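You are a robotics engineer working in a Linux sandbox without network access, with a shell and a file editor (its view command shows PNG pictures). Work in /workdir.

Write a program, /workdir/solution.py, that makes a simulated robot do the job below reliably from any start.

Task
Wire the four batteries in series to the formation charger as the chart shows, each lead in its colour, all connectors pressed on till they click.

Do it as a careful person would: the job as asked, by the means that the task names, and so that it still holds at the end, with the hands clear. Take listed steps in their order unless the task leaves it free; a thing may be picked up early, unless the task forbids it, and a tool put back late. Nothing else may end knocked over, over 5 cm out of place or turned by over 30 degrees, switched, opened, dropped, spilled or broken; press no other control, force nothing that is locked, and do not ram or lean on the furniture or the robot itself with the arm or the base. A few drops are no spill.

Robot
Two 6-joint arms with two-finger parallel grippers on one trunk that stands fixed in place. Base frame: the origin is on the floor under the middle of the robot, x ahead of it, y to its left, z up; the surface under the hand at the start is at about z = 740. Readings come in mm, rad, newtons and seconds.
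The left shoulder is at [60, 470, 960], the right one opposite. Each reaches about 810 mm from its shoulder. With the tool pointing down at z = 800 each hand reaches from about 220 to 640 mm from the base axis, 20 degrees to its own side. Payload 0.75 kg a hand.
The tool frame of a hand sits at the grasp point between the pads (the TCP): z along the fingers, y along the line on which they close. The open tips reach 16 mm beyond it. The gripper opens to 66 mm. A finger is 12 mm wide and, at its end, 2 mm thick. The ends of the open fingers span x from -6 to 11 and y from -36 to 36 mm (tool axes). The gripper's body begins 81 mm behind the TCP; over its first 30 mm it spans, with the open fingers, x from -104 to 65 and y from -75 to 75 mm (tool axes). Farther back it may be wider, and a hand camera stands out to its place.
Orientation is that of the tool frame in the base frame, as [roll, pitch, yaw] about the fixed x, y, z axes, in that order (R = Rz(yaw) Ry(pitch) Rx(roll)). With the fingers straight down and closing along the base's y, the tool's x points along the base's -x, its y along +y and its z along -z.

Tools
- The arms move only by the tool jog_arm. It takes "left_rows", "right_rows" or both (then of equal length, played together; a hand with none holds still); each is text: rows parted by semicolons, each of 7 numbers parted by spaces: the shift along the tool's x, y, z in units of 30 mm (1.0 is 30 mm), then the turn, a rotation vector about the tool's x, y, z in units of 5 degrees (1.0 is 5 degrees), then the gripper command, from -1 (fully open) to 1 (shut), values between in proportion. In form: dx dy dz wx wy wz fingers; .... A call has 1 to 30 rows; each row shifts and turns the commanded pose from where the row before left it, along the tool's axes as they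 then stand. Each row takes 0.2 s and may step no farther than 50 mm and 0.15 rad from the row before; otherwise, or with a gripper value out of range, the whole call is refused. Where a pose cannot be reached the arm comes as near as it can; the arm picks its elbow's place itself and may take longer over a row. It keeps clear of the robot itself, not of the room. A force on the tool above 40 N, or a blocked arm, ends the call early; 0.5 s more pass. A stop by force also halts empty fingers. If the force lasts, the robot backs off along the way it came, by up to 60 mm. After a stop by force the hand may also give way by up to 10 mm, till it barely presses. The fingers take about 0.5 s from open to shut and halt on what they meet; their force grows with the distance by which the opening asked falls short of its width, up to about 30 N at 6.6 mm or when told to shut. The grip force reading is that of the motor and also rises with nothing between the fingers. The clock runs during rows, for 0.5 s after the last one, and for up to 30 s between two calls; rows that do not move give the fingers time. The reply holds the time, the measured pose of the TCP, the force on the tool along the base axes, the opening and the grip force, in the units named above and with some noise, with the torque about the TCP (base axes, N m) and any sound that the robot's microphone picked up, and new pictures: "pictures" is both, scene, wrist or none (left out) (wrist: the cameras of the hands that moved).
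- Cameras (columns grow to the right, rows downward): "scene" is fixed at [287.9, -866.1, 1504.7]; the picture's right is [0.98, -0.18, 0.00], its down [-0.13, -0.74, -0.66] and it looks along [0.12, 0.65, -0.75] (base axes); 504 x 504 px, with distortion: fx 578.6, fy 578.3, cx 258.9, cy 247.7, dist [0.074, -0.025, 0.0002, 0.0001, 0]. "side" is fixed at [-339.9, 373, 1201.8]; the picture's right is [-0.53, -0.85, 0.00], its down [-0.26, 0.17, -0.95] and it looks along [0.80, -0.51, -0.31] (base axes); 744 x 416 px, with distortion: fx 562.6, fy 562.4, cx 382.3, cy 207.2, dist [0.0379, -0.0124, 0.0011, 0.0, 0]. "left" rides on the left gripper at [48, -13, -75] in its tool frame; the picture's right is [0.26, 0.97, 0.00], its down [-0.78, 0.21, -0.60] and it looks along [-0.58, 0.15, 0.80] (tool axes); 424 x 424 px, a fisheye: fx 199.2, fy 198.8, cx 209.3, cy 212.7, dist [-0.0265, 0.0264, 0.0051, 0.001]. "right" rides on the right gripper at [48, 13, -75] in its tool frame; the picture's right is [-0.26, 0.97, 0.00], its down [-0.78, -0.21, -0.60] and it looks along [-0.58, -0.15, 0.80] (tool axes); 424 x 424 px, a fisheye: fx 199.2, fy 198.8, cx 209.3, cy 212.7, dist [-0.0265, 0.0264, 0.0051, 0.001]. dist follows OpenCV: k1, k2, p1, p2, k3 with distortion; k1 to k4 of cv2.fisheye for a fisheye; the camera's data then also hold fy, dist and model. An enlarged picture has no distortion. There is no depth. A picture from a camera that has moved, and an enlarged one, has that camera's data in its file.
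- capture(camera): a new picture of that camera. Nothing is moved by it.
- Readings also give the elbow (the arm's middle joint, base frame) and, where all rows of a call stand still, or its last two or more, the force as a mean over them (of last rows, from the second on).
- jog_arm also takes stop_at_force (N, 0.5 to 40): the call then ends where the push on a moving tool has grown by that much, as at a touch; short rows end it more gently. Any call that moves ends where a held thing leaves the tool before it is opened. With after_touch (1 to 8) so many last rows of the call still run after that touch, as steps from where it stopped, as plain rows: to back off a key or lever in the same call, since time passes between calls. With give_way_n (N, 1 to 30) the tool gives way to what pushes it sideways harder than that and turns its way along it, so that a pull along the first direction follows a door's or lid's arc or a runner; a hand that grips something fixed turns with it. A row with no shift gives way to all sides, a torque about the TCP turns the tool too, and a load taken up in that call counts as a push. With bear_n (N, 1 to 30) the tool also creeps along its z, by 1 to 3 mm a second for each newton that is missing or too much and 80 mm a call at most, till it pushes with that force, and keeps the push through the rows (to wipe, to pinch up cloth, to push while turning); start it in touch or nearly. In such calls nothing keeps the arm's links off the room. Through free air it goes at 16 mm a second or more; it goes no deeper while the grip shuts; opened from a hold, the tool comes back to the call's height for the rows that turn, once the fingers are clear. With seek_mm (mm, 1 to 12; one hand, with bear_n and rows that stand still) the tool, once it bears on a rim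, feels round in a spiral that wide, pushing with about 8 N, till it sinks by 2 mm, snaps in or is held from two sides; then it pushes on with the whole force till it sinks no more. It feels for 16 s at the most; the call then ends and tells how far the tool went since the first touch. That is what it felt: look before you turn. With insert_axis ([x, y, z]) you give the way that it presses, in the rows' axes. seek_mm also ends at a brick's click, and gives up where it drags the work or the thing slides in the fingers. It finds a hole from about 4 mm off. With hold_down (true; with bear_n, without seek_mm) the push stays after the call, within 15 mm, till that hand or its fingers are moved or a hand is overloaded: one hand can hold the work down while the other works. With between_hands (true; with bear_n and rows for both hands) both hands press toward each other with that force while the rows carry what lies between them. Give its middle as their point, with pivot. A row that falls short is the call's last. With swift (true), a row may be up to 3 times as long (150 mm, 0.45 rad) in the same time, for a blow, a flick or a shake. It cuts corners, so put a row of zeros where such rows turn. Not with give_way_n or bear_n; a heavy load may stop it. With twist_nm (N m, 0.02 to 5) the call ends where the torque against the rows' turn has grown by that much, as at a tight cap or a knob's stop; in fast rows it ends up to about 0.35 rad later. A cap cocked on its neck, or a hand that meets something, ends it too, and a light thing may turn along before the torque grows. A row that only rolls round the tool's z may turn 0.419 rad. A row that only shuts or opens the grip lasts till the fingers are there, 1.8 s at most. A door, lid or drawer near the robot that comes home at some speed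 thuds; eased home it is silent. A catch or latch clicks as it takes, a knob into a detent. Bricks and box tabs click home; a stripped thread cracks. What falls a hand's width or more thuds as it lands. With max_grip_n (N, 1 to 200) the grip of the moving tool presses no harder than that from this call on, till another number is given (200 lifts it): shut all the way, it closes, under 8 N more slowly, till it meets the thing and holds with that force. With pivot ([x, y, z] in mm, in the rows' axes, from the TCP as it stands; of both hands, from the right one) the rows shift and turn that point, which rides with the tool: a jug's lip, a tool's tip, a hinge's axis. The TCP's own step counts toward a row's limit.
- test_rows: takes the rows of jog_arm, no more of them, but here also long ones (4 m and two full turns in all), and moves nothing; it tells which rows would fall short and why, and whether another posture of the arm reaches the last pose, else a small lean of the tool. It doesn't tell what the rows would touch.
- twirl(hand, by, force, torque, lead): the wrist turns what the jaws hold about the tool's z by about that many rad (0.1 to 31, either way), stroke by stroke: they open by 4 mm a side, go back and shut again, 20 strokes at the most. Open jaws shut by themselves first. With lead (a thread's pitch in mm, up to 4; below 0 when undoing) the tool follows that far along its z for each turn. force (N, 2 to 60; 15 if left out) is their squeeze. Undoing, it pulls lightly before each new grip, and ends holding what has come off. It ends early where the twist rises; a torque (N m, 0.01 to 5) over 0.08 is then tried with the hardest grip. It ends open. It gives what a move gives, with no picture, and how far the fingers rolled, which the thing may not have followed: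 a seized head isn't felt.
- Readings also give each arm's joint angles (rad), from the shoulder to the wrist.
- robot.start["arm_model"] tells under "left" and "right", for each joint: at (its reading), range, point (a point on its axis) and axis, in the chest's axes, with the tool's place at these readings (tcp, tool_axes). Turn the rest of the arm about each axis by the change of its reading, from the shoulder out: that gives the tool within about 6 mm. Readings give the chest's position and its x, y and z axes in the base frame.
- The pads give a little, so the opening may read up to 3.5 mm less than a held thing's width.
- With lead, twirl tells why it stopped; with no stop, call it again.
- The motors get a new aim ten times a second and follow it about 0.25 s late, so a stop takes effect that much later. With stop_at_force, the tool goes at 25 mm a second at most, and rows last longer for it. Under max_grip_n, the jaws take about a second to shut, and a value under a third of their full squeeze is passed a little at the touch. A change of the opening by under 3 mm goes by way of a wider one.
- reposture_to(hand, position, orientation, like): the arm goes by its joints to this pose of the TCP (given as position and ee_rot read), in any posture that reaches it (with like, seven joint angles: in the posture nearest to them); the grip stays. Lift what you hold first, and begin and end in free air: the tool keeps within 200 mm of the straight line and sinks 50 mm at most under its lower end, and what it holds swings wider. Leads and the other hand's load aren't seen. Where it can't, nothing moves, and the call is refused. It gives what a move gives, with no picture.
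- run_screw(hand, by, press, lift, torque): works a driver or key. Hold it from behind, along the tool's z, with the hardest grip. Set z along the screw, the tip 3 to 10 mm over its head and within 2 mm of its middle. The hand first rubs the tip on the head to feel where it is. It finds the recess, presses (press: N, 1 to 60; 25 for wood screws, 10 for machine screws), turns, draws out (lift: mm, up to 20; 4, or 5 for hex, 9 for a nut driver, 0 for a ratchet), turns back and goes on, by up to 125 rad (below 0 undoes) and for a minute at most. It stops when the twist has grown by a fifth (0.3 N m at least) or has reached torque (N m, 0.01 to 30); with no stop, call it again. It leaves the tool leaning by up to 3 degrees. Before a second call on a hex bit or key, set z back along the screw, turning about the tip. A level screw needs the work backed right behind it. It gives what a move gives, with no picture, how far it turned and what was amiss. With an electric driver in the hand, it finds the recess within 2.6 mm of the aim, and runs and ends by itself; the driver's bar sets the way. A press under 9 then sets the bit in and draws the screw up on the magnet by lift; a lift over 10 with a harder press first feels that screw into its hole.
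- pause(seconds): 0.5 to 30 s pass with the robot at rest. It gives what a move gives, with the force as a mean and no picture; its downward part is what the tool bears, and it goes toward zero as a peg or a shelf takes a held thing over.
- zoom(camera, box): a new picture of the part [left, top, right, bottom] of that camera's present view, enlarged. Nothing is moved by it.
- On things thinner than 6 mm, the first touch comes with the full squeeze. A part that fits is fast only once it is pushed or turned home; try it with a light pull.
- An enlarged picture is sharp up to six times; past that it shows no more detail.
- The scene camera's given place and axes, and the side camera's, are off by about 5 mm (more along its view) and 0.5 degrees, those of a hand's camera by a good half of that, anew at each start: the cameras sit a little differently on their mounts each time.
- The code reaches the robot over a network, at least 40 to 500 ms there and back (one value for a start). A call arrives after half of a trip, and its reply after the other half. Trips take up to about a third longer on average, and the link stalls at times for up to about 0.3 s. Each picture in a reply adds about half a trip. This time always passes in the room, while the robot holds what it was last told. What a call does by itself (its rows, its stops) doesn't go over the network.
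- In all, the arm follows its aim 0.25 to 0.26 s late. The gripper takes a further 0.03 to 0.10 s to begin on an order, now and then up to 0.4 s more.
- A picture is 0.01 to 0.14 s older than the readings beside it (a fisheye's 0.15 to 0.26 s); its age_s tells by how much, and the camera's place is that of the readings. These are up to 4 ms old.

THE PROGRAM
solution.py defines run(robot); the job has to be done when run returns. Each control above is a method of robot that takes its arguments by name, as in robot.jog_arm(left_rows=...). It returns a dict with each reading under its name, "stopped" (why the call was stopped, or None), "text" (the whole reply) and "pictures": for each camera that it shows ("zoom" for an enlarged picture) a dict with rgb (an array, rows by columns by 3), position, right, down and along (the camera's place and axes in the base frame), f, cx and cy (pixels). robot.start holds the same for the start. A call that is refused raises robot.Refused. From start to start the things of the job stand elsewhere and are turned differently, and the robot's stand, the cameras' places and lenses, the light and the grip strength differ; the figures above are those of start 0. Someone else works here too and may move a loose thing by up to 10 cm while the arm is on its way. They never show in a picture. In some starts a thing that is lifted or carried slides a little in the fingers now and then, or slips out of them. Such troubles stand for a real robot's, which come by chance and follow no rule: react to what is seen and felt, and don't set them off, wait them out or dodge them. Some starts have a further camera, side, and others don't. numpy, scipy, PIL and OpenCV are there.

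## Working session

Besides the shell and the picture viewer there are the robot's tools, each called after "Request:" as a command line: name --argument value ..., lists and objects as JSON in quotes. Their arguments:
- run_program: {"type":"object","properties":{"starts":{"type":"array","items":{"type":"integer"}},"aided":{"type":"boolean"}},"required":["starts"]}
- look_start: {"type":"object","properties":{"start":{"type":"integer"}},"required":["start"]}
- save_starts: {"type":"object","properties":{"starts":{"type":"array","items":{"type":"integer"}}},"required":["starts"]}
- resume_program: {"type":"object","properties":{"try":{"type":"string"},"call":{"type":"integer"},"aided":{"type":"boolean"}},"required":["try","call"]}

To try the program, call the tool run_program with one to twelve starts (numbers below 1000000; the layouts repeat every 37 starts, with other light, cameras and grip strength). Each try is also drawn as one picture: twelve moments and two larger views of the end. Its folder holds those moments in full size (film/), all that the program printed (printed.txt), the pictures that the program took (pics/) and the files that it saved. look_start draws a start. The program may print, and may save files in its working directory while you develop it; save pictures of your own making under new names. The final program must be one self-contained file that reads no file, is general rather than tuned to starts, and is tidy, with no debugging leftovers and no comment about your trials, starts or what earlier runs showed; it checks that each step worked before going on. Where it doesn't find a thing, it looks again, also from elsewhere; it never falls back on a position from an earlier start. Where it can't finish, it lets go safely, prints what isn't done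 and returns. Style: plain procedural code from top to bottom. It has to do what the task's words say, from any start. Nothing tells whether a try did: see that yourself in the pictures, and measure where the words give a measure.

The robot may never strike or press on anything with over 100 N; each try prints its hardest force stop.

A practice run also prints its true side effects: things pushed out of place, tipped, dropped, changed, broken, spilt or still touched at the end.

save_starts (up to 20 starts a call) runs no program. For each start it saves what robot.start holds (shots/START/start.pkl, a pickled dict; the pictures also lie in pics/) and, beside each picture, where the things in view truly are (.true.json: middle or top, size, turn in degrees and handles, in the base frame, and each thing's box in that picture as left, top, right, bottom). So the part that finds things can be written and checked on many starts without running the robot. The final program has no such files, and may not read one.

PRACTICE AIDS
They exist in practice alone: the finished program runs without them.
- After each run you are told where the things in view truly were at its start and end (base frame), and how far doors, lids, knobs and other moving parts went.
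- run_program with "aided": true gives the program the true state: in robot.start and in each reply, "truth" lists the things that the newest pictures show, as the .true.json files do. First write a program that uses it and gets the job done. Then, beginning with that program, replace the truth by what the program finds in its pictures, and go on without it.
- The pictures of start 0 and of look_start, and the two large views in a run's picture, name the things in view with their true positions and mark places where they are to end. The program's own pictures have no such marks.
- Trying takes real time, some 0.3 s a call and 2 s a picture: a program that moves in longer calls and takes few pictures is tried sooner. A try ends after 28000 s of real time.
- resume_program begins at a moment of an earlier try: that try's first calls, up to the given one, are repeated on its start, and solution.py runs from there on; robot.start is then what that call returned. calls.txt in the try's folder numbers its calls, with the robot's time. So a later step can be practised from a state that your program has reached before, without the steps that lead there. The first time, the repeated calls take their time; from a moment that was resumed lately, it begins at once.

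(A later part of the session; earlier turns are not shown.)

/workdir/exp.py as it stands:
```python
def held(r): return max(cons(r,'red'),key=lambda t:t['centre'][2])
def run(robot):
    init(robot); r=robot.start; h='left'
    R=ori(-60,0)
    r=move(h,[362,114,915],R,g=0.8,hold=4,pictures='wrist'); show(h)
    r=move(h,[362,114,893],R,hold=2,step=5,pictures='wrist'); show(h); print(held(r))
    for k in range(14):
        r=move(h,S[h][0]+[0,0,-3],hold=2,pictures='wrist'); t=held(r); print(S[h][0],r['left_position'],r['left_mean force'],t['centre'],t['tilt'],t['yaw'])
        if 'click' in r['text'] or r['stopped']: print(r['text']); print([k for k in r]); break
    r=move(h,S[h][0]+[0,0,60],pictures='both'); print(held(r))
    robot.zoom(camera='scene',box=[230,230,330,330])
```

```bash
cd /workdir && cat src/dev.py src/hooks.py src/exp.py && cat fake.py && ls && ls runs | tail -30
```

```text
import os,re,pickle,time
np.set_printoptions(precision=2,suppress=True,linewidth=200)
def startno():
    m=re.search(r'start(\d+)',os.getcwd()); return int(m.group(1)) if m else 0
DOWN=np.diag([-1.,1,-1])
def ori(yaw,tilt,roll=0): return turn(2,np.radians(yaw))@turn(1,-np.radians(tilt))@turn(0,np.radians(roll))@DOWN
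def boot(robot):
    world.robot=robot; world.arms=[new_arm(h,robot.start) for h in('left','right')]; world.matches=[]; world.fixture=None
    note(robot.start)
    for a in world.arms: resume(a)
def cons(r,col=''): return [t for t in r['truth'] if t['name'].endswith(col+' connector')]
def cal(robot,which=('right','left')):
    boot(robot)
    for a in world.arms: park(a)
    first=find_fixture(); V=[]
    for a in sorted(world.arms,key=lambda a:a is not first):
        if a.name in which: V+=calibrate_arm(a)
        park(a)
    for a in world.arms: print(a.name,np.degrees(a.offset).round(1),a.mount_error[:3].round(1),[(len(m.caps),round(float(np.sqrt((m.miss**2).mean())),2)) for m in world.matches if m.view.arm is a])
    print('fixture',world.fixture[:2,3],np.degrees(world.fixture[1,0]).round(2),world.reply['time'])
    return V
def save(name,*x):
    w=dict(vars(world)); w['robot']=None; w['reply']={k:v for k,v in w['reply'].items() if k!='pictures'}
    pickle.dump((w,*x),open(name,'wb'))
def restore(name,robot=None):
    w,*x=pickle.load(open(name,'rb')); vars(world).update(w); world.robot=robot
    return x
FIXT={}
_run=run
TRUTH={}
def fmt(x):
    if isinstance(x,np.ndarray) and x.shape==(4,4): return 'T'+str(x[:3,3].round(1))
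    if isinstance(x,Record): return getattr(x,'name',None) or (desc(x.pose) if hasattr(x,'pose') else '')
    if isinstance(x,(list,tuple)): return ''
    return str(x)
def loc(p): return place(inverse(world.fixture),p)
def desc(T):
    m=loc(place(T,(0,0,16.5)))
    return f"({m[0]:.1f},{m[1]:.1f},{m[2]:.1f}) tilt {np.degrees(np.arccos(np.clip(T[2,2],-1,1))):.0f} top@{np.degrees(np.arctan2(T[1,2],T[0,2])):.0f} boot@{np.degrees(np.arctan2(T[1,0],T[0,0])):.0f}/{np.degrees(np.arcsin(T[2,0])):.0f}"
def gdesc(G):
    H=inverse(G); p=place(G,PINCH); z=G[:3,2]
    return f"lean {np.degrees(np.arctan2(G[2,0],-G[2,2])):.0f} s {p[2]:.1f} off {np.hypot(*p[:2]):.1f} around {np.degrees(np.arctan2(-G[0,1],G[1,1])):.0f}"
def truth(p):
    if not TRUTH.get('t'): return ''
    o=np.append(np.round((world.fixture[:2,3]-(25,0))/50)*50+(25,0),0)
    t=min(TRUTH['t'],key=lambda t:norm(t['centre']-o-loc(p)))
    return f"| true {t['centre']-o} err {(loc(p)-(t['centre']-o)).round(1)} tilt {t['tilt']} yaw {t['yaw']}"
def log(*a): print(f"[{world.reply['time']:.0f}s #{NC[0]}]",*a)
NC=[0]; SAVED=[]
def hook(name,after):
    f=globals()[name]
    def g(*a,**k):
        t0=time.process_time(); r=f(*a,**k); dt=time.process_time()-t0
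        m=after(r,*a,**k)
        if m is not None: log(name,m,f'cpu {dt:.0f}' if dt>4 else '')
        return r
    globals()[name]=g
def keep(tag,*x):
    save(f'{NC[0]:04d}_{tag}.pkl',*x)
LAST={}
def slim(v):
    w=Record(**vars(v))
    for k in('maps','hand','reach','bare','gaps'): vars(w).pop(k,None)
    return w
def a_obs(r,col):
    return col+''.join(f"\n      {c.colour[:3]} {desc(c.pose)} flaw {c.flaw:.2f} -> {None if c.partner is None else loc(c.partner.middle).round()}" for c in world.loose)
hook('observe',a_obs)
def a_find(r,views,col,n):
    if n and col!=LAST.get('skip'): keep('find_'+col,[slim(v) for v in views],n)
hook('find_connectors',a_find)
hook('trace_cables',lambda r,v,c,e:str([[round(float(r[k][0]),1) for k in p] for p in sorted(pairings(list(range(len(e)))),key=lambda p:sum(r[k][0] for k in p))[:2]]))
hook('rate_options',lambda r,l,c:'; '.join(f"{o.cost:.2f}+{o.drag:.2f} {o.arm.name} {loc(o.connector.middle)[:2].round()} {o.post} {gdesc(o.grasp)}" for o in r[:1]))
def a_insp(r,arm,t,*a): LAST['insp']=r
hook('inspect',a_insp)
def a_ex(r,arm,c):
    keep('exam',[slim(v) for v in LAST['insp']],c.colour,c.middle); return f"{r} {desc(c.pose)} flaw {c.flaw:.2f} {truth(c.middle)}"
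hook('examine',a_ex)
def a_cu(r,*a): LAST['cu']=r
hook('close_up',a_cu)
def a_ll(r,arm,c):
    keep('last',slim(LAST['cu']),c.colour,c.pose); return 'gone' if r is None else f"{(place(r,(0,0,16.5))-c.middle).round(1)}"
hook('last_look',a_ll)
hook('grip',lambda r,arm,o,*a:f"{o} -> {r}" if o==0 else None)
hook('pick',lambda r,arm,c,g:'FAILED' if r is None else gdesc(inverse(r))+f" q {joints(arm).round(2)}")
def a_ih(r,arm,col,h):
    keep('hand',slim(LAST['cu']),col,h,r); T=tool(arm)@r
    return f"{gdesc(inverse(r))} mouth moved {(r[:3,3]-h[:3,3]).round(1)} now {desc(T)} {truth(place(T,(0,0,16.5)))}"
hook('look_in_hand',a_ih)
hook('carry',lambda r,arm,h,*a:None if r else f"FAILED w {world.reply[arm.name+'_width']}")
_press=press
def press(arm,post,heading,held,offset):
    global send
    T=tool(arm)@held; m=place(T,(0,0,16.5))
    if TRUTH.get('t'): close_up(arm,m,32)
    log('hover',post,f"q {joints(arm).round(2)} {desc(T)} {truth(m)}"); s0=send; L=[]
    def send(arm,aims,rest=1,**k):
        r=s0(arm,aims,rest,**k); e=loc((tool(arm)@held)[:3,3])-(*POSTS[post],0); f=world.reply.get(arm.name+'_mean force')
        if f is not None: L.append(f"({e[0]:.1f},{e[1]:.1f},{e[2]:.1f}|{np.hypot(f[0],f[1]):.0f},{f[2]:.0f}{'*' if world.reply.get('heard') else ''})")
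        return r
    r=_press(arm,post,heading,held,offset); send=s0
    if TRUTH.get('t'): close_up(arm,m,32)
    log('press',post,'CLICK' if r else 'NO CLICK',' '.join(L),truth(m)); return r
hook('plan_move',lambda r,*a:f"{r.cost:.2f}"+(f" {r.arm.name} {gdesc(r.grasp)} to {desc(r.rest)}" if r.cost<99 else ''))
hook('set_down',lambda r,*a:'done')
hook('travel',lambda r,*a:None if r else 'FAILED')
hook('find_chart',lambda r,*a:f"{loc(world.chart[:3,3]).round()} {world.chart_width} fixture {world.fixture[:2,3].round(1)} res {np.mean([norm(m.miss).mean() for m in world.matches]):.2f} n {len(world.matches)}")
class Rb:
    def __init__(s,robot): s.robot=robot; s.start=robot.start
    def __getattr__(s,k):
        if k=='Refused': return s.robot.Refused
        def f(**kw):
            r=getattr(s.robot,k)(**kw); NC[0]+=1
            if r.get('truth') and r.get('pictures'): TRUTH['t']=[t for t in r['truth'] if 'connector' in t['name']] or TRUTH.get('t')
            if world.reply and (r.get('stopped') or (r.get('heard') and 'snap' not in str(r['heard']))): log('!!',k,r.get('stopped'),r.get('heard'))
            return r
        return f
def run(robot):
    import sys,traceback; sys.stdout=open('log.txt','w',buffering=1)
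    try: _run(Rb(robot))
    except Exception: print(traceback.format_exc())
    log('END cpu',round(time.process_time()))
def run(robot):
    import sys; sys.stdout=open('log.txt','w',buffering=1); t0=time.time(); global send
    s0=send
    def send(arm,aims,rest=1,**k):
        a0=arm.aim; r=s0(arm,aims,rest,**k); t=world.reply['text']
        print(arm.name[0],len(aims),'lead',((arm.aim-arm.read)*1e3).round(),'max',np.max(aims,0).round(2) if len(aims) else '', 'min',np.min(aims,0).round(2) if len(aims) else '',t.split('\n')[0][:200]); return r
    V=cal(robot)
    L,R=world.arms; make_way(L)
    q,sight=vantage_points(L,place(world.fixture,(0,215,828)),[150,200],room=45)
    sc=q*(3,2,2,1,1.5,.6); ch=[np.argmin(sight[:,2])]; ok=(sight[:,2]<-.75)&(abs(q[:,5])<2.4)
    for _ in range(3): ch.append((norm(sc[:,None]-sc[ch]).min(1)*ok).argmax())
    for k in ch:
        travel(L,q[k],60)
    print(world.reply['text'])
    for k in range(8):
        r=note(robot.pause(seconds=1) if k<5 else robot.capture(camera='left')); print(r['left_position'],r['left_ee_rot'],r['left_joint angles'],r['left_elbow'],(L.read*1e3).round(1))
import sys,json,pickle,traceback
exec(open('core.py').read()); exec(open('src/z_run.py').read()); exec(open('src/dev.py').read())
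def truth_of(s):
    T={}
    for f in('scene','left','right','side'):
        try: L=json.load(open(f'shots/{s}/pics/000_{f}.true.json'))['things']
        except: continue
        for t in L: T[(t['name'],tuple(t['centre']))]=t
    return list(T.values())
FIXES=json.load(open('fixes.json'))
SIM=Record()
def setup(s,seed=0):
    start=pickle.load(open(f'shots/{s}/start.pkl','rb')); world.arms=[new_arm(h,start) for h in('left','right')]
    world.plugged={}; world.failed_grasps=[]; world.set_down=[]; world.loose=[]; world.reply={'time':0,'left_width':66,'right_width':66}
    for a in world.arms: a.read=a.aim=solve(a,pose(a.shoulder+(260,0,110),DOWN)); a.parked=True
    world.fixture=pose((*FIXES[str(s)],0)); T=truth_of(s); ch=([t for t in T if 'chart' in t['name']]+[dict(centre=world.fixture[:3,3]+(330,50,0),yaw=-90)])[0]
    world.chart=pose((*ch['centre'][:2],0),turn(2,np.radians(ch['yaw']+90)))@pose((-96,0,0)); world.chart_width=235
    SIM.rng=np.random.default_rng(seed+s); SIM.con=[]; SIM.held=None; SIM.gap=99
    L=[]
    for f in('scene','left','right','side'):
        try: A=json.load(open(f'shots/{s}/pics/000_{f}.true.json'))['things']
        except: continue
        for k,t in enumerate(A):
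            P=A[k+1:k+3]
            if 'lead' in t['name'] and len(P)==2 and all('connector' in p['name'] for p in P) and P[0]['centre'] not in [l['centre'] for l in L]: L+=P
    for t in L:
        R=turn(2,np.radians(t['yaw']))@turn(0,np.radians(t['tilt'])*SIM.rng.choice([-1,1]))
        P=pose(t['centre'],R)@pose((0,0,-16.5)); SIM.con.append(Record(colour=t['name'].split()[0],pose=P,middle=np.array(t['centre']),flaw=.1,cable=None))
    for k,c in enumerate(SIM.con): c.partner=SIM.con[k^1] if k^1<len(SIM.con) else None
def setp(c,P): c.pose=P; c.middle=place(P,(0,0,16.5))
def send(arm,aims,rest=1,**o):
    arm.parked=False
    if len(aims):
        assert np.isfinite(aims).all()
        arm.aim=aims[-1]; arm.read=arm.aim-arm.sag-arm.way*arm.play; world.reply['time']+=0.2*len(aims)
    world.reply['time']+=.7+.2*rest
    if arm.opening==0 and SIM.held is None:
        c=min(SIM.con,key=lambda c:norm(c.middle-tool(arm)[:3,3])); SIM.held=c,inverse(tool(arm))@c.pose,arm; world.reply[arm.name+'_width']=21
    elif SIM.held and SIM.held[2] is arm:
        c,H,_=SIM.held; setp(c,tool(arm)@H)
        if arm.opening>0: SIM.held=None; world.reply[arm.name+'_width']=arm.opening
    return True
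def observe(col):
    world.loose=[c for c in SIM.con if c.middle[2]<800]; return [c for c in world.loose if c.colour==col]
def examine(arm,c): make_way(arm); return True
def last_look(arm,c): return c.pose
def look_in_hand(arm,col,h): return h
def press(arm,post,heading,held,offset):
    c=SIM.held[0]; glide(arm,seat_pose(post,heading)@inverse(held)); SIM.last=c,post; p=c.partner
    if p is not None and p.middle[2]<800:
        spot=landing(p.middle,post); top=c.middle; w=unit((top-spot)[:2]); spot[:2]+=w*SIM.rng.uniform(0,25)
        for _ in range(60):
            if min(box_distance(place(inverse(world.fixture),spot),*b) for b in BLOCKS)<19: spot[:2]-=w*2
        R=turn(2,np.arctan2(w[1],w[0])+SIM.rng.normal()*.5)@turn(1,-np.radians(SIM.rng.uniform(-20,30)))@turn(0,SIM.rng.choice([-1,1])*np.pi/2)
        setp(p,pose(shifted_to(spot,751),R)@pose((0,0,-16.5)))
    return True
_let=let_go
def let_go(arm):
    _let(arm)
    if getattr(SIM,'last',None):
        c,post=SIM.last; SIM.last=None
        if c.partner is not None: c.partner.partner=world.plugged[post]
h=open('src/hooks.py').read(); exec(h[:h.index('def keep')]); 
OUT=[]
def log(*a): OUT.append(' '.join(map(str,a)))
hook('rate_options',lambda r,l,c:f"{r[0].cost:.2f}+{r[0].drag:.2f} {r[0].arm.name} {desc(r[0].connector.pose)} {r[0].post} {gdesc(r[0].grasp)}" if len(c)==1 and not (OUT and OUT[-1].startswith('rate')) else None)
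hook('plan_move',lambda r,*a:f"{r.cost:.2f}"+(f" {r.arm.name} {gdesc(r.grasp)} to {desc(r.rest)}" if r.cost<99 else ''))
hook('carry',lambda r,*a:None if r else 'FAILED'); hook('travel',lambda r,*a:None if r else 'FAILED'); hook('pick',lambda r,*a:'FAILED' if r is None else None); hook('press',lambda r,a,p,*x:p); hook('glide',lambda r,*a,**k:None if r else 'FAILED')
if __name__=='__main__':
  for s in map(int,sys.argv[2:]):
    setup(s); OUT.clear(); t0=time.time(); n=0
    if len(SIM.con)<10: print(s,'only',len(SIM.con))
    try:
        for link in LINKS:
            for _ in range(6):
                if not all(p in world.plugged for p in link.posts): advance(link); n+=1
    except Exception: OUT.append(traceback.format_exc())
    print('==',s,FIXES[str(s)],'plugged',len(world.plugged),'steps',n,'fails',sum('FAILED' in o for o in OUT),f'{time.time()-t0:.0f}s')
    if sys.argv[1]=='v' or (sys.argv[1]=='f' and len(world.plugged)<10): print('\n'.join(OUT))
build.sh
caldata.pkl
calobs.pkl
cam.py
core.py
data17_18.pkl
data17_33.pkl
exp.py
fake.py
fixes.json
kin.py
lib0.py
m1.py
m10.py
m11.py
m12.py
m13.py
m14.py
m15.py
m16.py
m17.py
m18.py
m19.py
m2.py
m20.py
m21.py
m22.py
m23.py
m24.py
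m25.py
m26.py
m27.py
m28.py
m29.py
m3.py
m30.py
m4.py
m5.py
m6.py
m7.py
m8.py
m9.py
mont.py
pics
runs
sheet.py
shots
solution.py
src
start0
tr.py
view
011_start33
012_start18
012_start55
013_start12
013_start17
013_start21
013_start4
013_start7
013_start9
014_start18
014_start55
015_start18
015_start33
016_start18
016_start33
017_start18
017_start33
018_start0
018_start1
018_start10
018_start11
018_start2
018_start3
018_start4
018_start5
018_start6
018_start7
018_start8
018_start9
019_start4
```

View /workdir/start0/pics/000_scene.png

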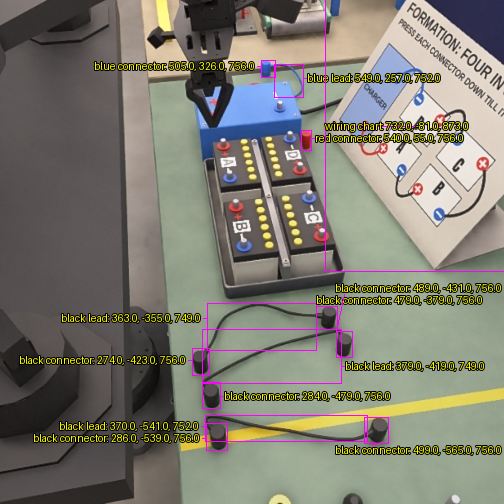

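```bash
cd /workdir && cut -c1-260 runs/017_start18/log.txt | head -120
```

```text
[107s #48] find_chart [260.  50.   0.] 235.0 fixture [421.9 -98. ] res 0.19 n 17 
[123s #60] trace_cables [[3.3, 2.6, 3.6], [11.2, 2.6, 10.6]] 
[123s #60] observe black
      bla (-141.1,-328.0,754.6) tilt 2 top@4 boot@-71/-1 flaw 0.20 -> [  64. -285.  753.]
      bla (-96.7,-394.2,754.3) tilt 5 top@82 boot@-160/2 flaw 0.21 -> [  79. -384.  752.]
      bla (-150.5,-274.2,755.1) tilt 1 top@21 boot@136/0 flaw 0.25 -> [  54. -229.  754.]
      bla (54.2,-229.0,753.6) tilt 1 top@149 boot@170/-1 flaw 0.28 -> [-150. -274.  755.]
      bla (64.1,-284.7,752.5) tilt 0 top@175 boot@-168/-0 flaw 0.33 -> [-141. -328.  755.]
      bla (79.3,-383.6,751.8) tilt 18 top@-122 boot@14/13 flaw 0.39 -> [ -97. -394.  754.] cpu 14
[123s #60] rate_options 0.23+0.55 right [-150. -274.] C- lean 12 s 11.0 off 0.0 around -173 
[148s #66] examine True (-149.9,-274.5,755.3) tilt 1 top@102 boot@136/-1 flaw 0.08 | true [-151. -274.  756.] err [ 1.1 -0.5 -0.7] tilt 0 yaw 135.0 
[148s #66] rate_options 0.23+0.55 right [-150. -274.] C- lean 12 s 11.0 off 0.0 around 180 
[157s #70] last_look [-0.2 -0.2 -0.3] 
[169s #79] grip 0 -> 21.0 
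[170s #80] pick lean 12 s 11.5 off 0.4 around -180 q [0.28 0.16 2.46 0.26 0.65 0.83] 
[172s #82] look_in_hand lean 12 s 11.7 off 0.5 around 180 mouth moved [-0.1 -0.   0.2] now (-119.2,-277.8,788.7) tilt 2 top@77 boot@136/-1 | true [-120. -277.  791.] err [ 0.8 -0.8 -2.3] tilt 0 yaw 135.0 
[180s #84] hover C- q [ 0.75  0.86  0.86 -0.19  1.54 -1.06] (62.0,-37.2,865.0) tilt 1 top@50 boot@-75/0 | true [ 63. -37. 868.] err [-1.  -0.2 -3. ] tilt 2 yaw -77.0
[200s #101] press C- CLICK (1.0,0.2,839.7|3,1) (-0.4,0.0,835.6|2,2) (-0.4,-0.1,832.3|7,8) (-0.4,0.0,831.4|3,12) (-0.4,-0.1,827.4|7,14*) (-0.4,-0.2,827.5|13,2) | true [ 62. -36. 847.] err [ 0.  -1.2 18. ] tilt 1 yaw -76.0
[221s #116] trace_cables [[3.4, 37.1, 2.8], [12.7, 37.1, 15.0]] 
[221s #116] observe black
      bla (-141.1,-328.1,755.0) tilt 2 top@12 boot@-71/-0 flaw 0.17 -> [  64. -285.  752.]
      bla (53.3,-204.5,750.6) tilt 87 top@53 boot@144/3 flaw 0.19 -> [ 62. -35. 846.]
      bla (-96.4,-395.0,753.3) tilt 3 top@71 boot@-162/2 flaw 0.20 -> [  79. -384.  751.]
      bla (64.2,-284.9,752.4) tilt 1 top@170 boot@-168/-1 flaw 0.41 -> [-141. -328.  755.]
      bla (78.6,-383.6,751.0) tilt 19 top@-108 boot@11/10 flaw 0.50 -> [ -96. -395.  753.] cpu 12
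[221s #116] rate_options 3.51+0.00 right [  53. -205.] D+ lean 63 s 8.0 off 0.0 around 98 
[243s #122] examine True (53.1,-205.3,748.5) tilt 94 top@53 boot@142/8 flaw 0.20 | true [  53. -205.  751.] err [ 0.1 -0.3 -2.5] tilt 90 yaw 143.0 
[243s #122] rate_options inf+0.00 right [  53. -205.] D+ lean 0 s 5.5 off 0.0 around -0 
[243s #122] plan_move 3.94 right lean -105 s 5.0 off 0.0 around -98 to (164.0,-198.0,751.0) tilt 90 top@-82 boot@8/8 
[258s #127] last_look [0.  0.5 0.3] 
[273s #139] grip 0 -> 20.9 
[274s #140] pick lean -105 s 7.3 off 2.3 around -98 q [ 0.31  0.48  1.86  0.19  0.66 -0.75] 
[274s #141] !! jog_arm stopped in row 17 (right hand): the force on the tool passed its limit at 48 N (the readings are from after the stop); the commanded pose is now the measured one None
[278s #141] carry FAILED w 20.6 
[282s #143] !! jog_arm stopped in row 9 (right hand): the force on the tool changed by as much as was asked; the commanded pose now lies on the row's line, as far along as the tool got None
[290s #146] set_down done 
[307s #158] trace_cables [[3.2, 37.6, 2.8], [12.9, 37.6, 16.0]] 
[307s #158] observe black
      bla (-141.0,-328.1,754.8) tilt 2 top@5 boot@-70/-1 flaw 0.17 -> [  64. -285.  752.]
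      bla (113.4,-180.2,749.6) tilt 91 top@60 boot@150/9 flaw 0.17 -> [ 62. -35. 846.]
      bla (-96.6,-394.9,753.4) tilt 3 top@83 boot@-161/1 flaw 0.17 -> [  79. -384.  752.]
      bla (64.1,-284.9,752.0) tilt 2 top@178 boot@-168/-2 flaw 0.34 -> [-141. -328.  755.]
      bla (78.6,-383.8,751.5) tilt 18 top@-111 boot@12/10 flaw 0.52 -> [ -97. -395.  753.] cpu 12
[307s #158] rate_options inf+0.00 right [ 113. -180.] D+ lean 0 s 5.5 off 0.0 around -0 
[329s #164] examine True (114.0,-179.9,748.9) tilt 90 top@62 boot@152/23 flaw 0.50 | true [ 114. -180.  751.] err [ 0.   0.1 -2.1] tilt 90 yaw 151.0 
[329s #164] rate_options inf+0.00 right [ 114. -180.] D+ lean 0 s 5.5 off 0.0 around -0 
[329s #164] plan_move 7.39 right lean -105 s 5.0 off 0.0 around -112 to (164.0,-198.0,751.0) tilt 90 top@62 boot@152/23 
[341s #168] last_look [-0.2 -0.3 -0.5] 
[354s #178] grip 0 -> 20.7 
[356s #179] pick lean -105 s 5.1 off 0.4 around -113 q [ 0.3   0.65  1.56  0.26  0.78 -0.94] 
[365s #184] set_down done 
[381s #196] trace_cables [[1.9, 37.1, 2.8], [12.9, 37.1, 11.7]] 
[381s #196] observe black
      bla (-141.2,-328.3,755.7) tilt 2 top@13 boot@-69/-0 flaw 0.13 -> [  64. -285.  753.]
      bla (138.6,-153.1,756.5) tilt 35 top@-58 boot@179/21 flaw 0.17 -> [ 62. -35. 846.]
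      bla (-96.6,-394.9,753.8) tilt 3 top@86 boot@-163/1 flaw 0.19 -> [  78. -384.  752.]
      bla (63.5,-285.1,752.7) tilt 1 top@152 boot@-6/1 flaw 0.34 -> [-141. -328.  756.]
      bla (77.9,-383.8,751.9) tilt 17 top@-102 boot@10/7 flaw 0.54 -> [ -97. -395.  754.] cpu 12
[381s #196] rate_options 0.24+0.00 right [ 139. -153.] D+ lean -12 s 14.0 off 0.0 around 158 
[403s #202] examine True (137.6,-153.1,756.5) tilt 33 top@-50 boot@162/29 flaw 0.13 | true [ 138. -153.  759.] err [-0.4 -0.1 -2.5] tilt 141 yaw -180.0 
[403s #202] rate_options 0.23+0.00 right [ 138. -153.] D+ lean -12 s 11.0 off 0.0 around 172 
[416s #207] last_look [ 0.4  0.2 -0. ] 
[432s #219] grip 0 -> 20.7 
[433s #220] pick lean -12 s 10.2 off 0.1 around 172 q [0.27 0.96 0.98 0.4  1.33 0.68] 
[435s #222] look_in_hand lean -6 s 9.8 off 0.7 around 165 mouth moved [-0.4 -0.  -0.2] now (135.9,-153.7,791.6) tilt 29 top@-53 boot@169/22 | true [ 136. -154.  794.] err [-0.1  0.3 -2.4] tilt 145 yaw 180.0 
[443s #224] hover D+ q [ 0.72  0.99  0.62  0.09  1.52 -1.23] (68.7,24.4,855.2) tilt 2 top@74 boot@-54/1 | true [ 69.  24. 856.] err [-0.3  0.4 -0.8] tilt 171 yaw -46.0
[462s #240] press D+ NO CLICK (1.2,-0.8,842.5|11,0) (0.1,-1.3,842.5|8,3) (-0.4,-1.3,841.5|9,5) (-2.0,0.6,842.4|5,-2) | true [ 61.  34. 860.] err [ 7.7 -9.6 -4.8] tilt 178 yaw -54.0
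[463s #242] !! jog_arm stopped in row 8 (right hand): the held thing left the tool; the commanded pose is now the measured one thud
[466s #242] carry FAILED w 0.0 
[487s #257] trace_cables [[17.2, 3.5, 3.1], [17.2, 13.6, 17.0]] cpu 4
[487s #257] observe black
      bla (127.8,-25.2,755.9) tilt 109 top@-141 boot@114/-39 flaw 0.14 -> [ 62. -35. 846.]
      bla (-141.3,-328.3,755.2) tilt 2 top@9 boot@-70/-0 flaw 0.15 -> [  64. -285.  752.]
      bla (-96.2,-394.8,754.7) tilt 3 top@70 boot@-162/2 flaw 0.19 -> [  78. -384.  751.]
      bla (64.0,-284.9,752.3) tilt 1 top@175 boot@-169/-1 flaw 0.39 -> [-141. -328.  755.]
      bla (78.1,-383.6,751.4) tilt 18 top@-113 boot@10/10 flaw 0.56 -> [ -96. -395.  755.] cpu 12
[487s #257] rate_options inf+0.00 right [128. -25.] D+ lean 0 s 5.5 off 0.0 around -0 
[516s #264] examine True (128.5,-23.2,755.9) tilt 126 top@-149 boot@-85/31 flaw 0.16 | true [129. -23. 757.] err [-0.5 -0.2 -1.1] tilt 125 yaw -89.0 
[516s #264] rate_options inf+0.00 right [128. -23.] D+ lean 0 s 5.5 off 0.0 around -0 
[516s #264] plan_move 9.09 right lean 120 s 8.5 off 0.0 around 38 to (184.0,-68.0,751.0) tilt 90 top@98 boot@-172/39 
[524s #268] last_look [0.6 0.7 0.1] 
[534s #276] grip 0 -> 20.9 
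[536s #277] pick lean 120 s 8.0 off 0.4 around 37 q [ 0.55  1.11  0.61  0.2   1.34 -0.15] 
[548s #282] set_down done 
[564s #294] trace_cables [[2.0, 2.9, 27.8], [13.9, 12.9, 27.8]] 
[564s #294] observe black
      bla (-141.1,-328.0,754.7) tilt 3 top@24 boot@-71/0 flaw 0.20 -> [  63. -285.  753.]
      bla (-96.4,-394.4,754.6) tilt 3 top@84 boot@-162/1 flaw 0.23 -> [  78. -384.  753.]
      bla (63.3,-284.7,753.3) tilt 1 top@100 boot@-7/0 flaw 0.28 -> [-141. -328.  755.]
      bla (77.8,-384.2,753.1) tilt 11 top@-121 boot@12/8 flaw 0.42 -> [ -96. -394.  755.]
      bla (180.1,-68.1,752.9) tilt 80 top@-36 boot@-131/27 flaw 0.56 -> [ 62. -35. 846.] cpu 11
[564s #294] rate_options inf+0.00 right [180. -68.] D+ lean 0 s 5.5 off 0.0 around -0 
[588s #300] examine True (180.9,-66.8,752.3) tilt 108 top@134 boot@-148/32 flaw 0.21 | true [181. -67. 755.] err [-0.1  0.2 -2.7] tilt 109 yaw -148.0 
[588s #300] rate_options inf+0.00 right [181. -67.] D+ lean 0 s 5.5 off 0.0 around -0 
[588s #300] plan_move 7.61 right lean 105 s 8.5 off 0.0 around 45 to (184.0,-118.0,751.0) tilt 90 top@111 boot@-159/34 
[595s #304] last_look [0.1 0.3 0. ] 
[608s #315] grip 0 -> 20.5 
[610s #316] pick lean 105 s 9.1 off 0.7 around 45 q [ 0.5   1.05  0.74 -0.01  1.15  1.25] 
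[620s #321] set_down done 
[637s #333] trace_cables [[2.0, 2.8, 22.9], [13.3, 12.1, 22.9]] 
[637s #333] observe black
      bla (-141.2,-328.1,754.2) tilt 3 top@29 boot@-71/0 flaw 0.19 -> [  63. -285.  753.]
      bla (-96.8,-394.9,753.7) tilt 4 top@86 boot@-162/1 flaw 0.21 -> [  78. -383.  753.]
      bla (63.4,-284.8,753.1) tilt 1 top@84 boot@-6/0 flaw 0.31 -> [-141. -328.  754.]
      bla (78.1,-383.1,753.4) tilt 16 top@-109 boot@11/8 flaw 0.45 -> [ -97. -395.  754.]
      bla (181.8,-118.3,751.7) tilt 109 top@118 boot@-167/37 flaw 0.52 -> [ 62. -35. 846.] cpu 11
[637s #333] rate_options inf+0.00 right [ 182. -118.] D+ lean 0 s 5.5 off 0.0 around -0 
[659s #339] examine True (181.8,-118.2,752.2) tilt 111 top@117 boot@-169/37 flaw 0.27 | true [ 182. -118.  755.] err [-0.2 -0.2 -2.8] tilt 109 yaw -167.0 
[659s #339] rate_options inf+0.00 right [ 182. -118.] D+ lean 0 s 5.5 off 0.0 around -0 
[659s #339] plan_move 7.35 right lean 105 s 8.5 off 0.0 around 38 to (181.8,-118.2,751.0) tilt 90 top@95 boot@-175/40 
[667s #343] last_look [0.1 0.  0.1] 
[684s #356] pick FAILED 
[701s #368] trace_cables [[2.2, 2.7, 30.1], [14.0, 12.2, 30.1]] 
[701s #368] observe black
      bla (-141.4,-328.2,754.7) tilt 3 top@31 boot@-71/1 flaw 0.17 -> [  63. -285.  753.]
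      bla (-96.6,-394.5,755.0) tilt 4 top@92 boot@-162/1 flaw 0.25 -> [  78. -386.  752.]
      bla (77.6,-385.8,752.2) tilt 5 top@-129 boot@14/4 flaw 0.36 -> [ -97. -395.  755.]
      bla (63.1,-284.9,752.9) tilt 1 top@105 boot@-7/0 flaw 0.38 -> [-141. -328.  755.]
      bla (178.4,-117.7,753.8) tilt 80 top@137 boot@-122/44 flaw 0.38 -> [ 62. -35. 846.] cpu 12
[701s #368] rate_options 4.30+0.00 right [ 178. -118.] D+ lean 63 s 11.0 off 0.0 around 23 
```

```bash
cd /workdir && ls runs/017_start18 | head -80; ls runs/017_start18/film; cat runs/017_start18/calls.txt | head -20 | cut -c1-200
```

```text
calls.txt
film
film.png
log.txt
pics
printed.txt
solution.py
00_0s.png
01_93s.png
02_166s.png
03_357s.png
04_557s.png
05_962s.png
06_1187s.png
07_1625s.png
08_2011s.png
09_2750s.png
10_3210s.png
11_3631s.png
1 0.8 s reposture_to
2 4.5 s jog_arm
3 5.4 s reposture_to
4 7.6 s jog_arm
5 10.5 s jog_arm
6 10.6 s capture
7 13.3 s jog_arm
8 13.4 s capture
9 20.0 s jog_arm
10 20.1 s capture
11 24.1 s jog_arm
12 24.2 s capture
13 27.6 s jog_arm
14 27.8 s capture
15 31.5 s jog_arm
16 31.6 s capture
17 38.7 s jog_arm
18 38.9 s capture
19 42.3 s jog_arm
20 42.5 s capture
```

View /workdir/runs/017_start18/film/03_357s.png

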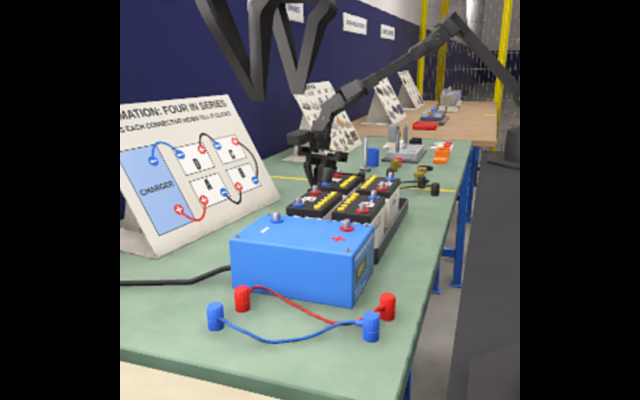

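```bash
cd /workdir && cut -c1-230 runs/017_start33/log.txt | grep -v "^      " | grep -v trace_cables | head -130
```

```text
[111s #51] find_chart [176.  60.   0.] 235.0 fixture [ 522.4 -151.2] res 0.20 n 17 
[127s #63] observe black
[127s #63] rate_options 0.36+0.41 right [-140. -330.] C- lean -12 s 14.0 off 0.0 around 158 
[151s #69] examine True (-139.9,-330.9,753.0) tilt 2 top@29 boot@146/1 flaw 0.05 | true [-141. -330.  756.] err [ 1.1 -0.9 -3. ] tilt 0 yaw 147.0 
[151s #69] rate_options 0.34+0.41 right [-140. -331.] C- lean -12 s 14.0 off 0.0 around 158 
[159s #73] last_look [-0.2  0.6  0.2] 
[169s #81] grip 0 -> 21.0 
[170s #82] pick lean -12 s 14.5 off 0.3 around 157 q [ 0.09  0.24  2.28 -0.35  0.58  1.37] 
[174s #84] look_in_hand lean -15 s 10.5 off 4.7 around 165 mouth moved [ 3.8  0.  -5.1] now (-74.2,-207.7,836.0) tilt 26 top@-53 boot@140/26 | true [ -73. -210.  834.] err [-1.2  2.3  2. ] tilt 23 yaw 148.0 
[181s #86] hover C- q [ 0.43  0.94  0.7   0.23  1.41 -1.16] (62.4,-38.0,863.9) tilt 1 top@24 boot@-75/0 | true [ 63. -33. 863.] err [-0.6 -5.   0.9] tilt 4 yaw -67.0
[198s #102] press C- NO CLICK (-0.1,0.7,844.9|9,5) (-0.3,0.5,844.8|0,4) (-1.3,0.0,844.4|1,7) (-2.5,-0.7,844.6|4,2) | true [ 60. -31. 860.] err [ 2.4 -7.   3.9] tilt 3 yaw -67.0
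[202s #105] look_in_hand lean -14 s 10.6 off 4.3 around 164 mouth moved [-0.5  0.   0.3] now (84.1,-64.8,874.7) tilt 31 top@132 boot@-79/27 | true [ 86. -62. 872.] err [-1.9 -2.8  2.7] tilt 28 yaw -70.0 
[205s #107] hover C- q [ 0.43  0.92  0.7   0.22  1.4  -1.15] (64.5,-36.9,875.8) tilt 1 top@177 boot@-75/0 | true [ 65. -33. 875.] err [-0.5 -3.9  0.8] tilt 2 yaw -68.0
[217s #118] press C- NO CLICK (0.8,1.7,843.8|4,10) (0.7,1.7,843.9|2,6) (0.3,1.3,843.9|6,6) (0.1,1.1,846.8|6,-1) | true [ 62. -30. 862.] err [ 2.5 -6.9 13.8] tilt 2 yaw -68.0
[222s #121] look_in_hand lean -16 s 13.8 off 1.8 around 161 mouth moved [-1.2 -0.   3.6] now (131.9,-152.3,827.9) tilt 21 top@-90 boot@-70/-20 | true [ 131. -151.  830.] err [ 0.9 -1.3 -2.1] tilt 22 yaw -67.0 
[227s #123] hover C- q [ 0.42  0.93  0.71  0.27  1.41 -1.25] (62.1,-35.3,863.5) tilt 0 top@-48 boot@-67/-0 | true [ 62. -34. 866.] err [ 0.1 -1.3 -2.5] tilt 2 yaw -65.0
[243s #138] press C- NO CLICK (-0.2,2.2,841.3|14,-0) (-0.4,2.0,841.1|10,7) (-1.0,1.7,840.6|3,7) (-1.1,1.7,840.9|10,4) | true [ 61. -32. 860.] err [ 1.1 -3.3  3.5] tilt 2 yaw -65.0
[249s #141] look_in_hand lean -14 s 11.8 off 2.5 around 162 mouth moved [-0.3  0.  -2. ] now (132.4,-33.0,839.0) tilt 32 top@-178 boot@-35/26 | true [132. -31. 838.] err [ 0.4 -2.   1. ] tilt 31 yaw -31.0 
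[253s #143] hover C- q [ 0.43  0.96  0.64  0.22  1.46 -1.24] (61.9,-33.3,865.9) tilt 0 top@80 boot@-68/0 | true [ 62. -31. 866.] err [-0.1 -2.3 -0.1] tilt 2 yaw -63.0
[273s #161] press C- CLICK (1.8,-3.0,844.5|9,-0) (-0.6,-3.9,841.5|7,-0) (-0.0,-2.9,838.8|2,4) (0.7,-3.0,834.3|7,11) (0.4,-3.1,830.0|3,13*) (0.3,-3.0,830.3|2,1) | true [ 62. -36. 847.] err [-0.1  2.7 18.9] tilt 2 yaw -63.0
[296s #176] observe black
[296s #176] rate_options inf+0.00 right [   6. -194.] D+ lean 0 s 5.5 off 0.0 around -0 
[319s #182] examine True (8.8,-198.2,754.6) tilt 77 top@165 boot@-152/-72 flaw 0.83 | true [  -6. -194.  757.] err [14.8 -4.2 -2.4] tilt 0 yaw 17.0 
[319s #182] rate_options inf+0.00 right [   9. -198.] D+ lean 0 s 5.5 off 0.0 around -0 
[319s #182] plan_move 1.65 right lean 75 s 28.5 off 0.0 around 158 to (114.0,-218.0,751.0) tilt 90 top@-128 boot@-38/-78 
[329s #186] last_look [-0.4  0.3  0.8] 
[338s #193] grip 0 -> 22.5 
[340s #194] pick lean 75 s 27.1 off 0.2 around 157 q [0.21 0.57 1.66 0.19 0.8  0.4 ] 
[350s #199] set_down done 
[367s #211] observe black
[367s #211] rate_options inf+0.00 right [  24. -211.] D+ lean 0 s 5.5 off 0.0 around -0 
[388s #217] examine True (24.4,-211.0,749.7) tilt 90 top@100 boot@10/-20 flaw 0.17 | true [  23. -211.  751.] err [ 1.4  0.  -1.3] tilt 90 yaw 10.0 
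[388s #217] rate_options inf+0.00 right [  24. -211.] D+ lean 0 s 5.5 off 0.0 around -0 
[388s #217] plan_move 1.88 right lean -90 s 8.5 off 0.0 around 60 to (44.0,-218.0,751.0) tilt 90 top@-102 boot@168/-20 
[397s #221] last_look [-0.1  0.5 -0.7] 
[407s #229] grip 0 -> 21.0 
[408s #230] pick lean -90 s 8.3 off 0.5 around 60 q [ 0.22  0.61  1.61 -0.02  0.75 -1.51] 
[415s #232] !! jog_arm stopped in row 10 (right hand): the force on the tool changed by as much as was asked; the commanded pose now lies on the row's line, as far along as the tool got None
[423s #235] set_down done 
[438s #247] observe black
[438s #247] rate_options inf+0.00 right [  41. -191.] D+ lean 0 s 5.5 off 0.0 around -0 
[463s #253] examine True (40.5,-191.3,749.5) tilt 91 top@-5 boot@-96/-22 flaw 0.26 | true [  39. -191.  751.] err [ 1.5 -0.3 -1.5] tilt 90 yaw -97.0 
[463s #253] rate_options inf+0.00 right [  41. -191.] D+ lean 0 s 5.5 off 0.0 around -0 
[463s #253] plan_move 2.44 right lean -75 s 5.0 off 0.0 around 75 to (44.0,-218.0,751.0) tilt 90 top@-95 boot@175/-22 
[473s #257] last_look [0.4 0.4 0.1] 
[487s #269] grip 0 -> 20.5 
[488s #270] pick lean -75 s 4.6 off 1.3 around 75 q [0.19 0.93 1.01 0.18 1.44 0.23] 
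[500s #275] set_down done 
[513s #287] observe black
[513s #287] rate_options inf+0.00 right [  73. -240.] D+ lean 0 s 5.5 off 0.0 around -0 
[540s #293] examine True (73.5,-239.5,754.9) tilt 114 top@57 boot@-38/-10 flaw 0.25 | true [  72. -239.  756.] err [ 1.5 -0.5 -1.1] tilt 115 yaw -37.0 
[540s #293] rate_options inf+0.00 right [  73. -239.] D+ lean 0 s 5.5 off 0.0 around -0 
[540s #293] plan_move 2.41 right lean -105 s 8.5 off 0.0 around 68 to (34.0,-238.0,751.0) tilt 90 top@-101 boot@169/-11 
[547s #297] last_look [-0.2  0.9 -0.5] 
[558s #306] grip 0 -> 20.8 
[564s #310] pick FAILED 
[580s #322] observe black
[580s #322] rate_options inf+0.00 right [  66. -216.] D+ lean 0 s 5.5 off 0.0 around -0 
[603s #328] examine True (65.7,-216.0,750.4) tilt 90 top@-15 boot@-105/14 flaw 0.27 | true [  65. -215.  751.] err [ 0.7 -1.  -0.6] tilt 90 yaw -102.0 
[603s #328] rate_options inf+0.00 right [  66. -216.] D+ lean 0 s 5.5 off 0.0 around -0 
[603s #328] plan_move 4.43 right lean 90 s 5.0 off 0.0 around -75 to (44.0,-218.0,751.0) tilt 90 top@-105 boot@165/14 
[611s #332] last_look [-0.5  0.6 -0. ] 
[620s #339] grip 0 -> 20.2 
[622s #340] pick lean 90 s 4.8 off 0.4 around -75 q [ 0.2   0.79  1.24  0.03  1.11 -2.72] 
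[632s #345] set_down done 
[647s #357] observe black
[647s #357] rate_options inf+0.00 right [  75. -215.] D+ lean 0 s 5.5 off 0.0 around -0 
[670s #363] examine True (74.3,-214.0,750.5) tilt 90 top@-22 boot@-112/20 flaw 0.34 | true [  74. -214.  751.] err [ 0.3 -0.  -0.5] tilt 90 yaw -113.0 
[670s #363] rate_options inf+0.00 right [  74. -214.] D+ lean 0 s 5.5 off 0.0 around -0 
[670s #363] plan_move 7.39 right lean 90 s 5.0 off 0.0 around -60 to (44.0,-218.0,751.0) tilt 90 top@-22 boot@-112/20 
[680s #367] last_look [-0.4  0.2 -0.2] 
[689s #373] grip 0 -> 21.0 
[690s #374] pick lean 90 s 5.4 off 0.1 around -60 q [ 0.16  0.77  1.29  0.18  1.01 -2.67] 
[699s #379] set_down done 
[713s #391] observe black
[713s #391] rate_options inf+0.00 right [  43. -218.] D+ lean 0 s 5.5 off 0.0 around -0 
[733s #397] examine True (43.4,-217.3,750.3) tilt 89 top@-24 boot@-115/15 flaw 0.25 | true [  43. -217.  751.] err [ 0.4 -0.3 -0.7] tilt 90 yaw -113.0 
[733s #397] rate_options inf+0.00 right [  43. -217.] D+ lean 0 s 5.5 off 0.0 around -0 
[733s #397] plan_move 4.93 right lean -90 s 5.0 off 0.0 around 112 to (44.0,-218.0,751.0) tilt 90 top@-114 boot@156/15 
[743s #401] last_look [ 0.6  0.1 -0.6] 
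[757s #413] grip 0 -> 21.2 
[758s #414] pick lean -90 s 4.7 off 0.2 around 113 q [0.18 0.7  1.43 0.11 0.96 0.52] 
[769s #419] set_down done 
[783s #431] observe black
[783s #431] rate_options inf+0.00 right [  69. -220.] D+ lean 0 s 5.5 off 0.0 around -0 
[802s #437] examine True (68.9,-219.9,750.8) tilt 93 top@-30 boot@-118/33 flaw 0.62 | true [  68. -219.  751.] err [ 0.9 -0.9 -0.2] tilt 90 yaw -120.0 
[802s #437] rate_options inf+0.00 right [  69. -220.] D+ lean 0 s 5.5 off 0.0 around -0 
[802s #437] plan_move 7.43 right lean 90 s 5.0 off 0.0 around -60 to (44.0,-218.0,751.0) tilt 90 top@-53 boot@-143/33 
[816s #442] last_look [-0.3  1.  -0.2] 
[826s #450] grip 0 -> 21.0 
[828s #451] pick lean 90 s 5.4 off 1.1 around -60 q [ 0.21  0.87  1.1  -0.01  1.25 -2.4 ] 
[837s #456] set_down done 
[851s #468] observe black
[851s #468] rate_options 0.10+0.34 right [  54. -339.] B+ lean 0 s 11.0 off 0.0 around -173 
[874s #474] examine True (54.5,-339.9,755.6) tilt 2 top@141 boot@148/-1 flaw 0.15 | true [  54. -339.  756.] err [ 0.5 -0.9 -0.4] tilt 0 yaw 151.0 
[874s #474] rate_options 0.11+0.34 right [  55. -340.] B+ lean 0 s 11.0 off 0.0 around -165 
[885s #478] last_look [-0.3  0.3 -0.6] 
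[897s #487] grip 0 -> 20.8 
[898s #488] pick lean -0 s 11.2 off 0.2 around -165 q [-0.03  0.75  1.32 -0.03  1.04  0.27] 
[901s #490] look_in_hand lean 3 s 11.0 off 1.3 around -167 mouth moved [-1.7 -0.  -0.3] now (26.7,-270.0,793.1) tilt 5 top@151 boot@151/-5 | true [  26. -270.  795.] err [ 0.7 -0.  -1.9] tilt 1 yaw 151.0 
[906s #492] hover B+ q [ 0.62  0.61  1.29 -0.03  1.3  -0.38] (-56.1,-41.0,864.5) tilt 1 top@88 boot@-135/1 | true [-56. -41. 867.] err [-0.1  0.  -2.5] tilt 3 yaw -136.0
[925s #508] press B+ CLICK (0.9,-0.1,841.1|5,0) (-0.1,-0.5,839.2|1,1) (0.2,-0.3,836.7|1,2) (0.3,-0.2,834.1|3,6) (0.3,-0.4,832.3|4,11) (0.3,-0.4,827.9|7,14*) (-0.0,-0.4,828.3|1,-5) | true [-62. -36. 847.] err [ 5.9 -5.  17.5] tilt 
[950s #523] observe black
[950s #523] rate_options 0.06+0.00 right [-119. -260.] A- lean 0 s 11.0 off 0.0 around -158 
[968s #529] examine True (-118.6,-261.0,753.3) tilt 2 top@86 boot@69/-2 flaw 0.05 | true [-120. -260.  756.] err [ 1.4 -1.  -2.7] tilt 0 yaw 67.0 
[968s #529] rate_options 0.06+0.00 right [-119. -261.] A- lean 0 s 11.0 off 0.0 around -158 
[976s #533] last_look [-0.2 -0.1 -0.2] 
[986s #541] grip 0 -> 21.0 
[987s #542] pick lean 0 s 10.9 off 0.8 around -157 q [ 0.19  0.33  2.12 -0.05  0.7   1.78] 
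[989s #544] look_in_hand lean -0 s 10.9 off 0.8 around -155 mouth moved [ 0.  0. -0.] now (-120.3,-233.2,789.7) tilt 2 top@93 boot@65/-2 | true [-121. -232.  793.] err [ 0.7 -1.2 -3.3] tilt 0 yaw 67.0 
[996s #546] hover A- q [ 0.72  0.75  1.03 -0.01  1.36  0.68] (-56.2,33.2,864.8) tilt 1 top@87 boot@157/-0 | true [-56.  33. 868.] err [-0.2  0.2 -3.2] tilt 3 yaw 158.0
[1015s #563] press A- CLICK (0.6,0.6,840.1|0,1) (-0.3,-0.4,837.9|3,2) (0.3,0.1,834.5|1,4) (0.4,0.1,832.1|6,10) (0.5,0.3,827.7|6,13*) (0.5,0.3,827.9|2,0) | true [-62.  36. 847.] err [ 5.8 -2.8 17.8] tilt 2 yaw 158.0
[1038s #578] observe black
[1038s #578] rate_options 0.30+0.57 right [-124.  -22.] B- lean 35 s 11.0 off 0.0 around -165 
[1063s #585] examine True (-128.4,-17.6,749.5) tilt 92 top@63 boot@142/77 flaw 0.21 | true [-129.  -17.  751.] err [ 0.6 -0.6 -1.5] tilt 90 yaw 153.0 
[1063s #585] rate_options inf+0.58 right [-128.  -18.] B- lean 0 s 5.5 off 0.0 around -0 
[1063s #585] plan_move 0.89 right lean 105 s 5.0 off 0.0 around 7 to (-166.0,-68.0,751.0) tilt 90 top@108 boot@-162/77 
[1074s #589] last_look [-0.1 -0.3  0.2] 
[1088s #601] grip 0 -> 20.5 
[1090s #602] pick lean 105 s 4.1 off 0.1 around 8 q [ 0.73  0.44  1.95 -0.01  0.52  2.77] 
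[1100s #607] set_down done 
[1114s #619] observe black
[1114s #619] rate_options 1.32+0.53 right [-147.  -46.] B- lean -70 s 11.0 off 0.0 around 180 
[1137s #625] examine True (-147.5,-45.5,748.0) tilt 94 top@98 boot@161/81 flaw 0.11 | true [-148.  -45.  751.] err [ 0.5 -0.5 -3. ] tilt 90 yaw -175.0 
[1137s #625] rate_options 1.63+0.53 right [-147.  -45.] B- lean 70 s 11.0 off 0.0 around 7 
[1147s #629] last_look [ 0.7 -0.6  0. ] 
[1156s #638] !! jog_arm stopped in row 2 (right hand): the force on the tool passed its limit at 40 N (the readings are from after the stop); the commanded pose is now the measured one None
[1164s #643] pick FAILED 
[1179s #655] observe black
[1179s #655] rate_options 1.54+0.44 right [-149.  -63.] B- lean 63 s 14.0 off 0.0 around -173 
```

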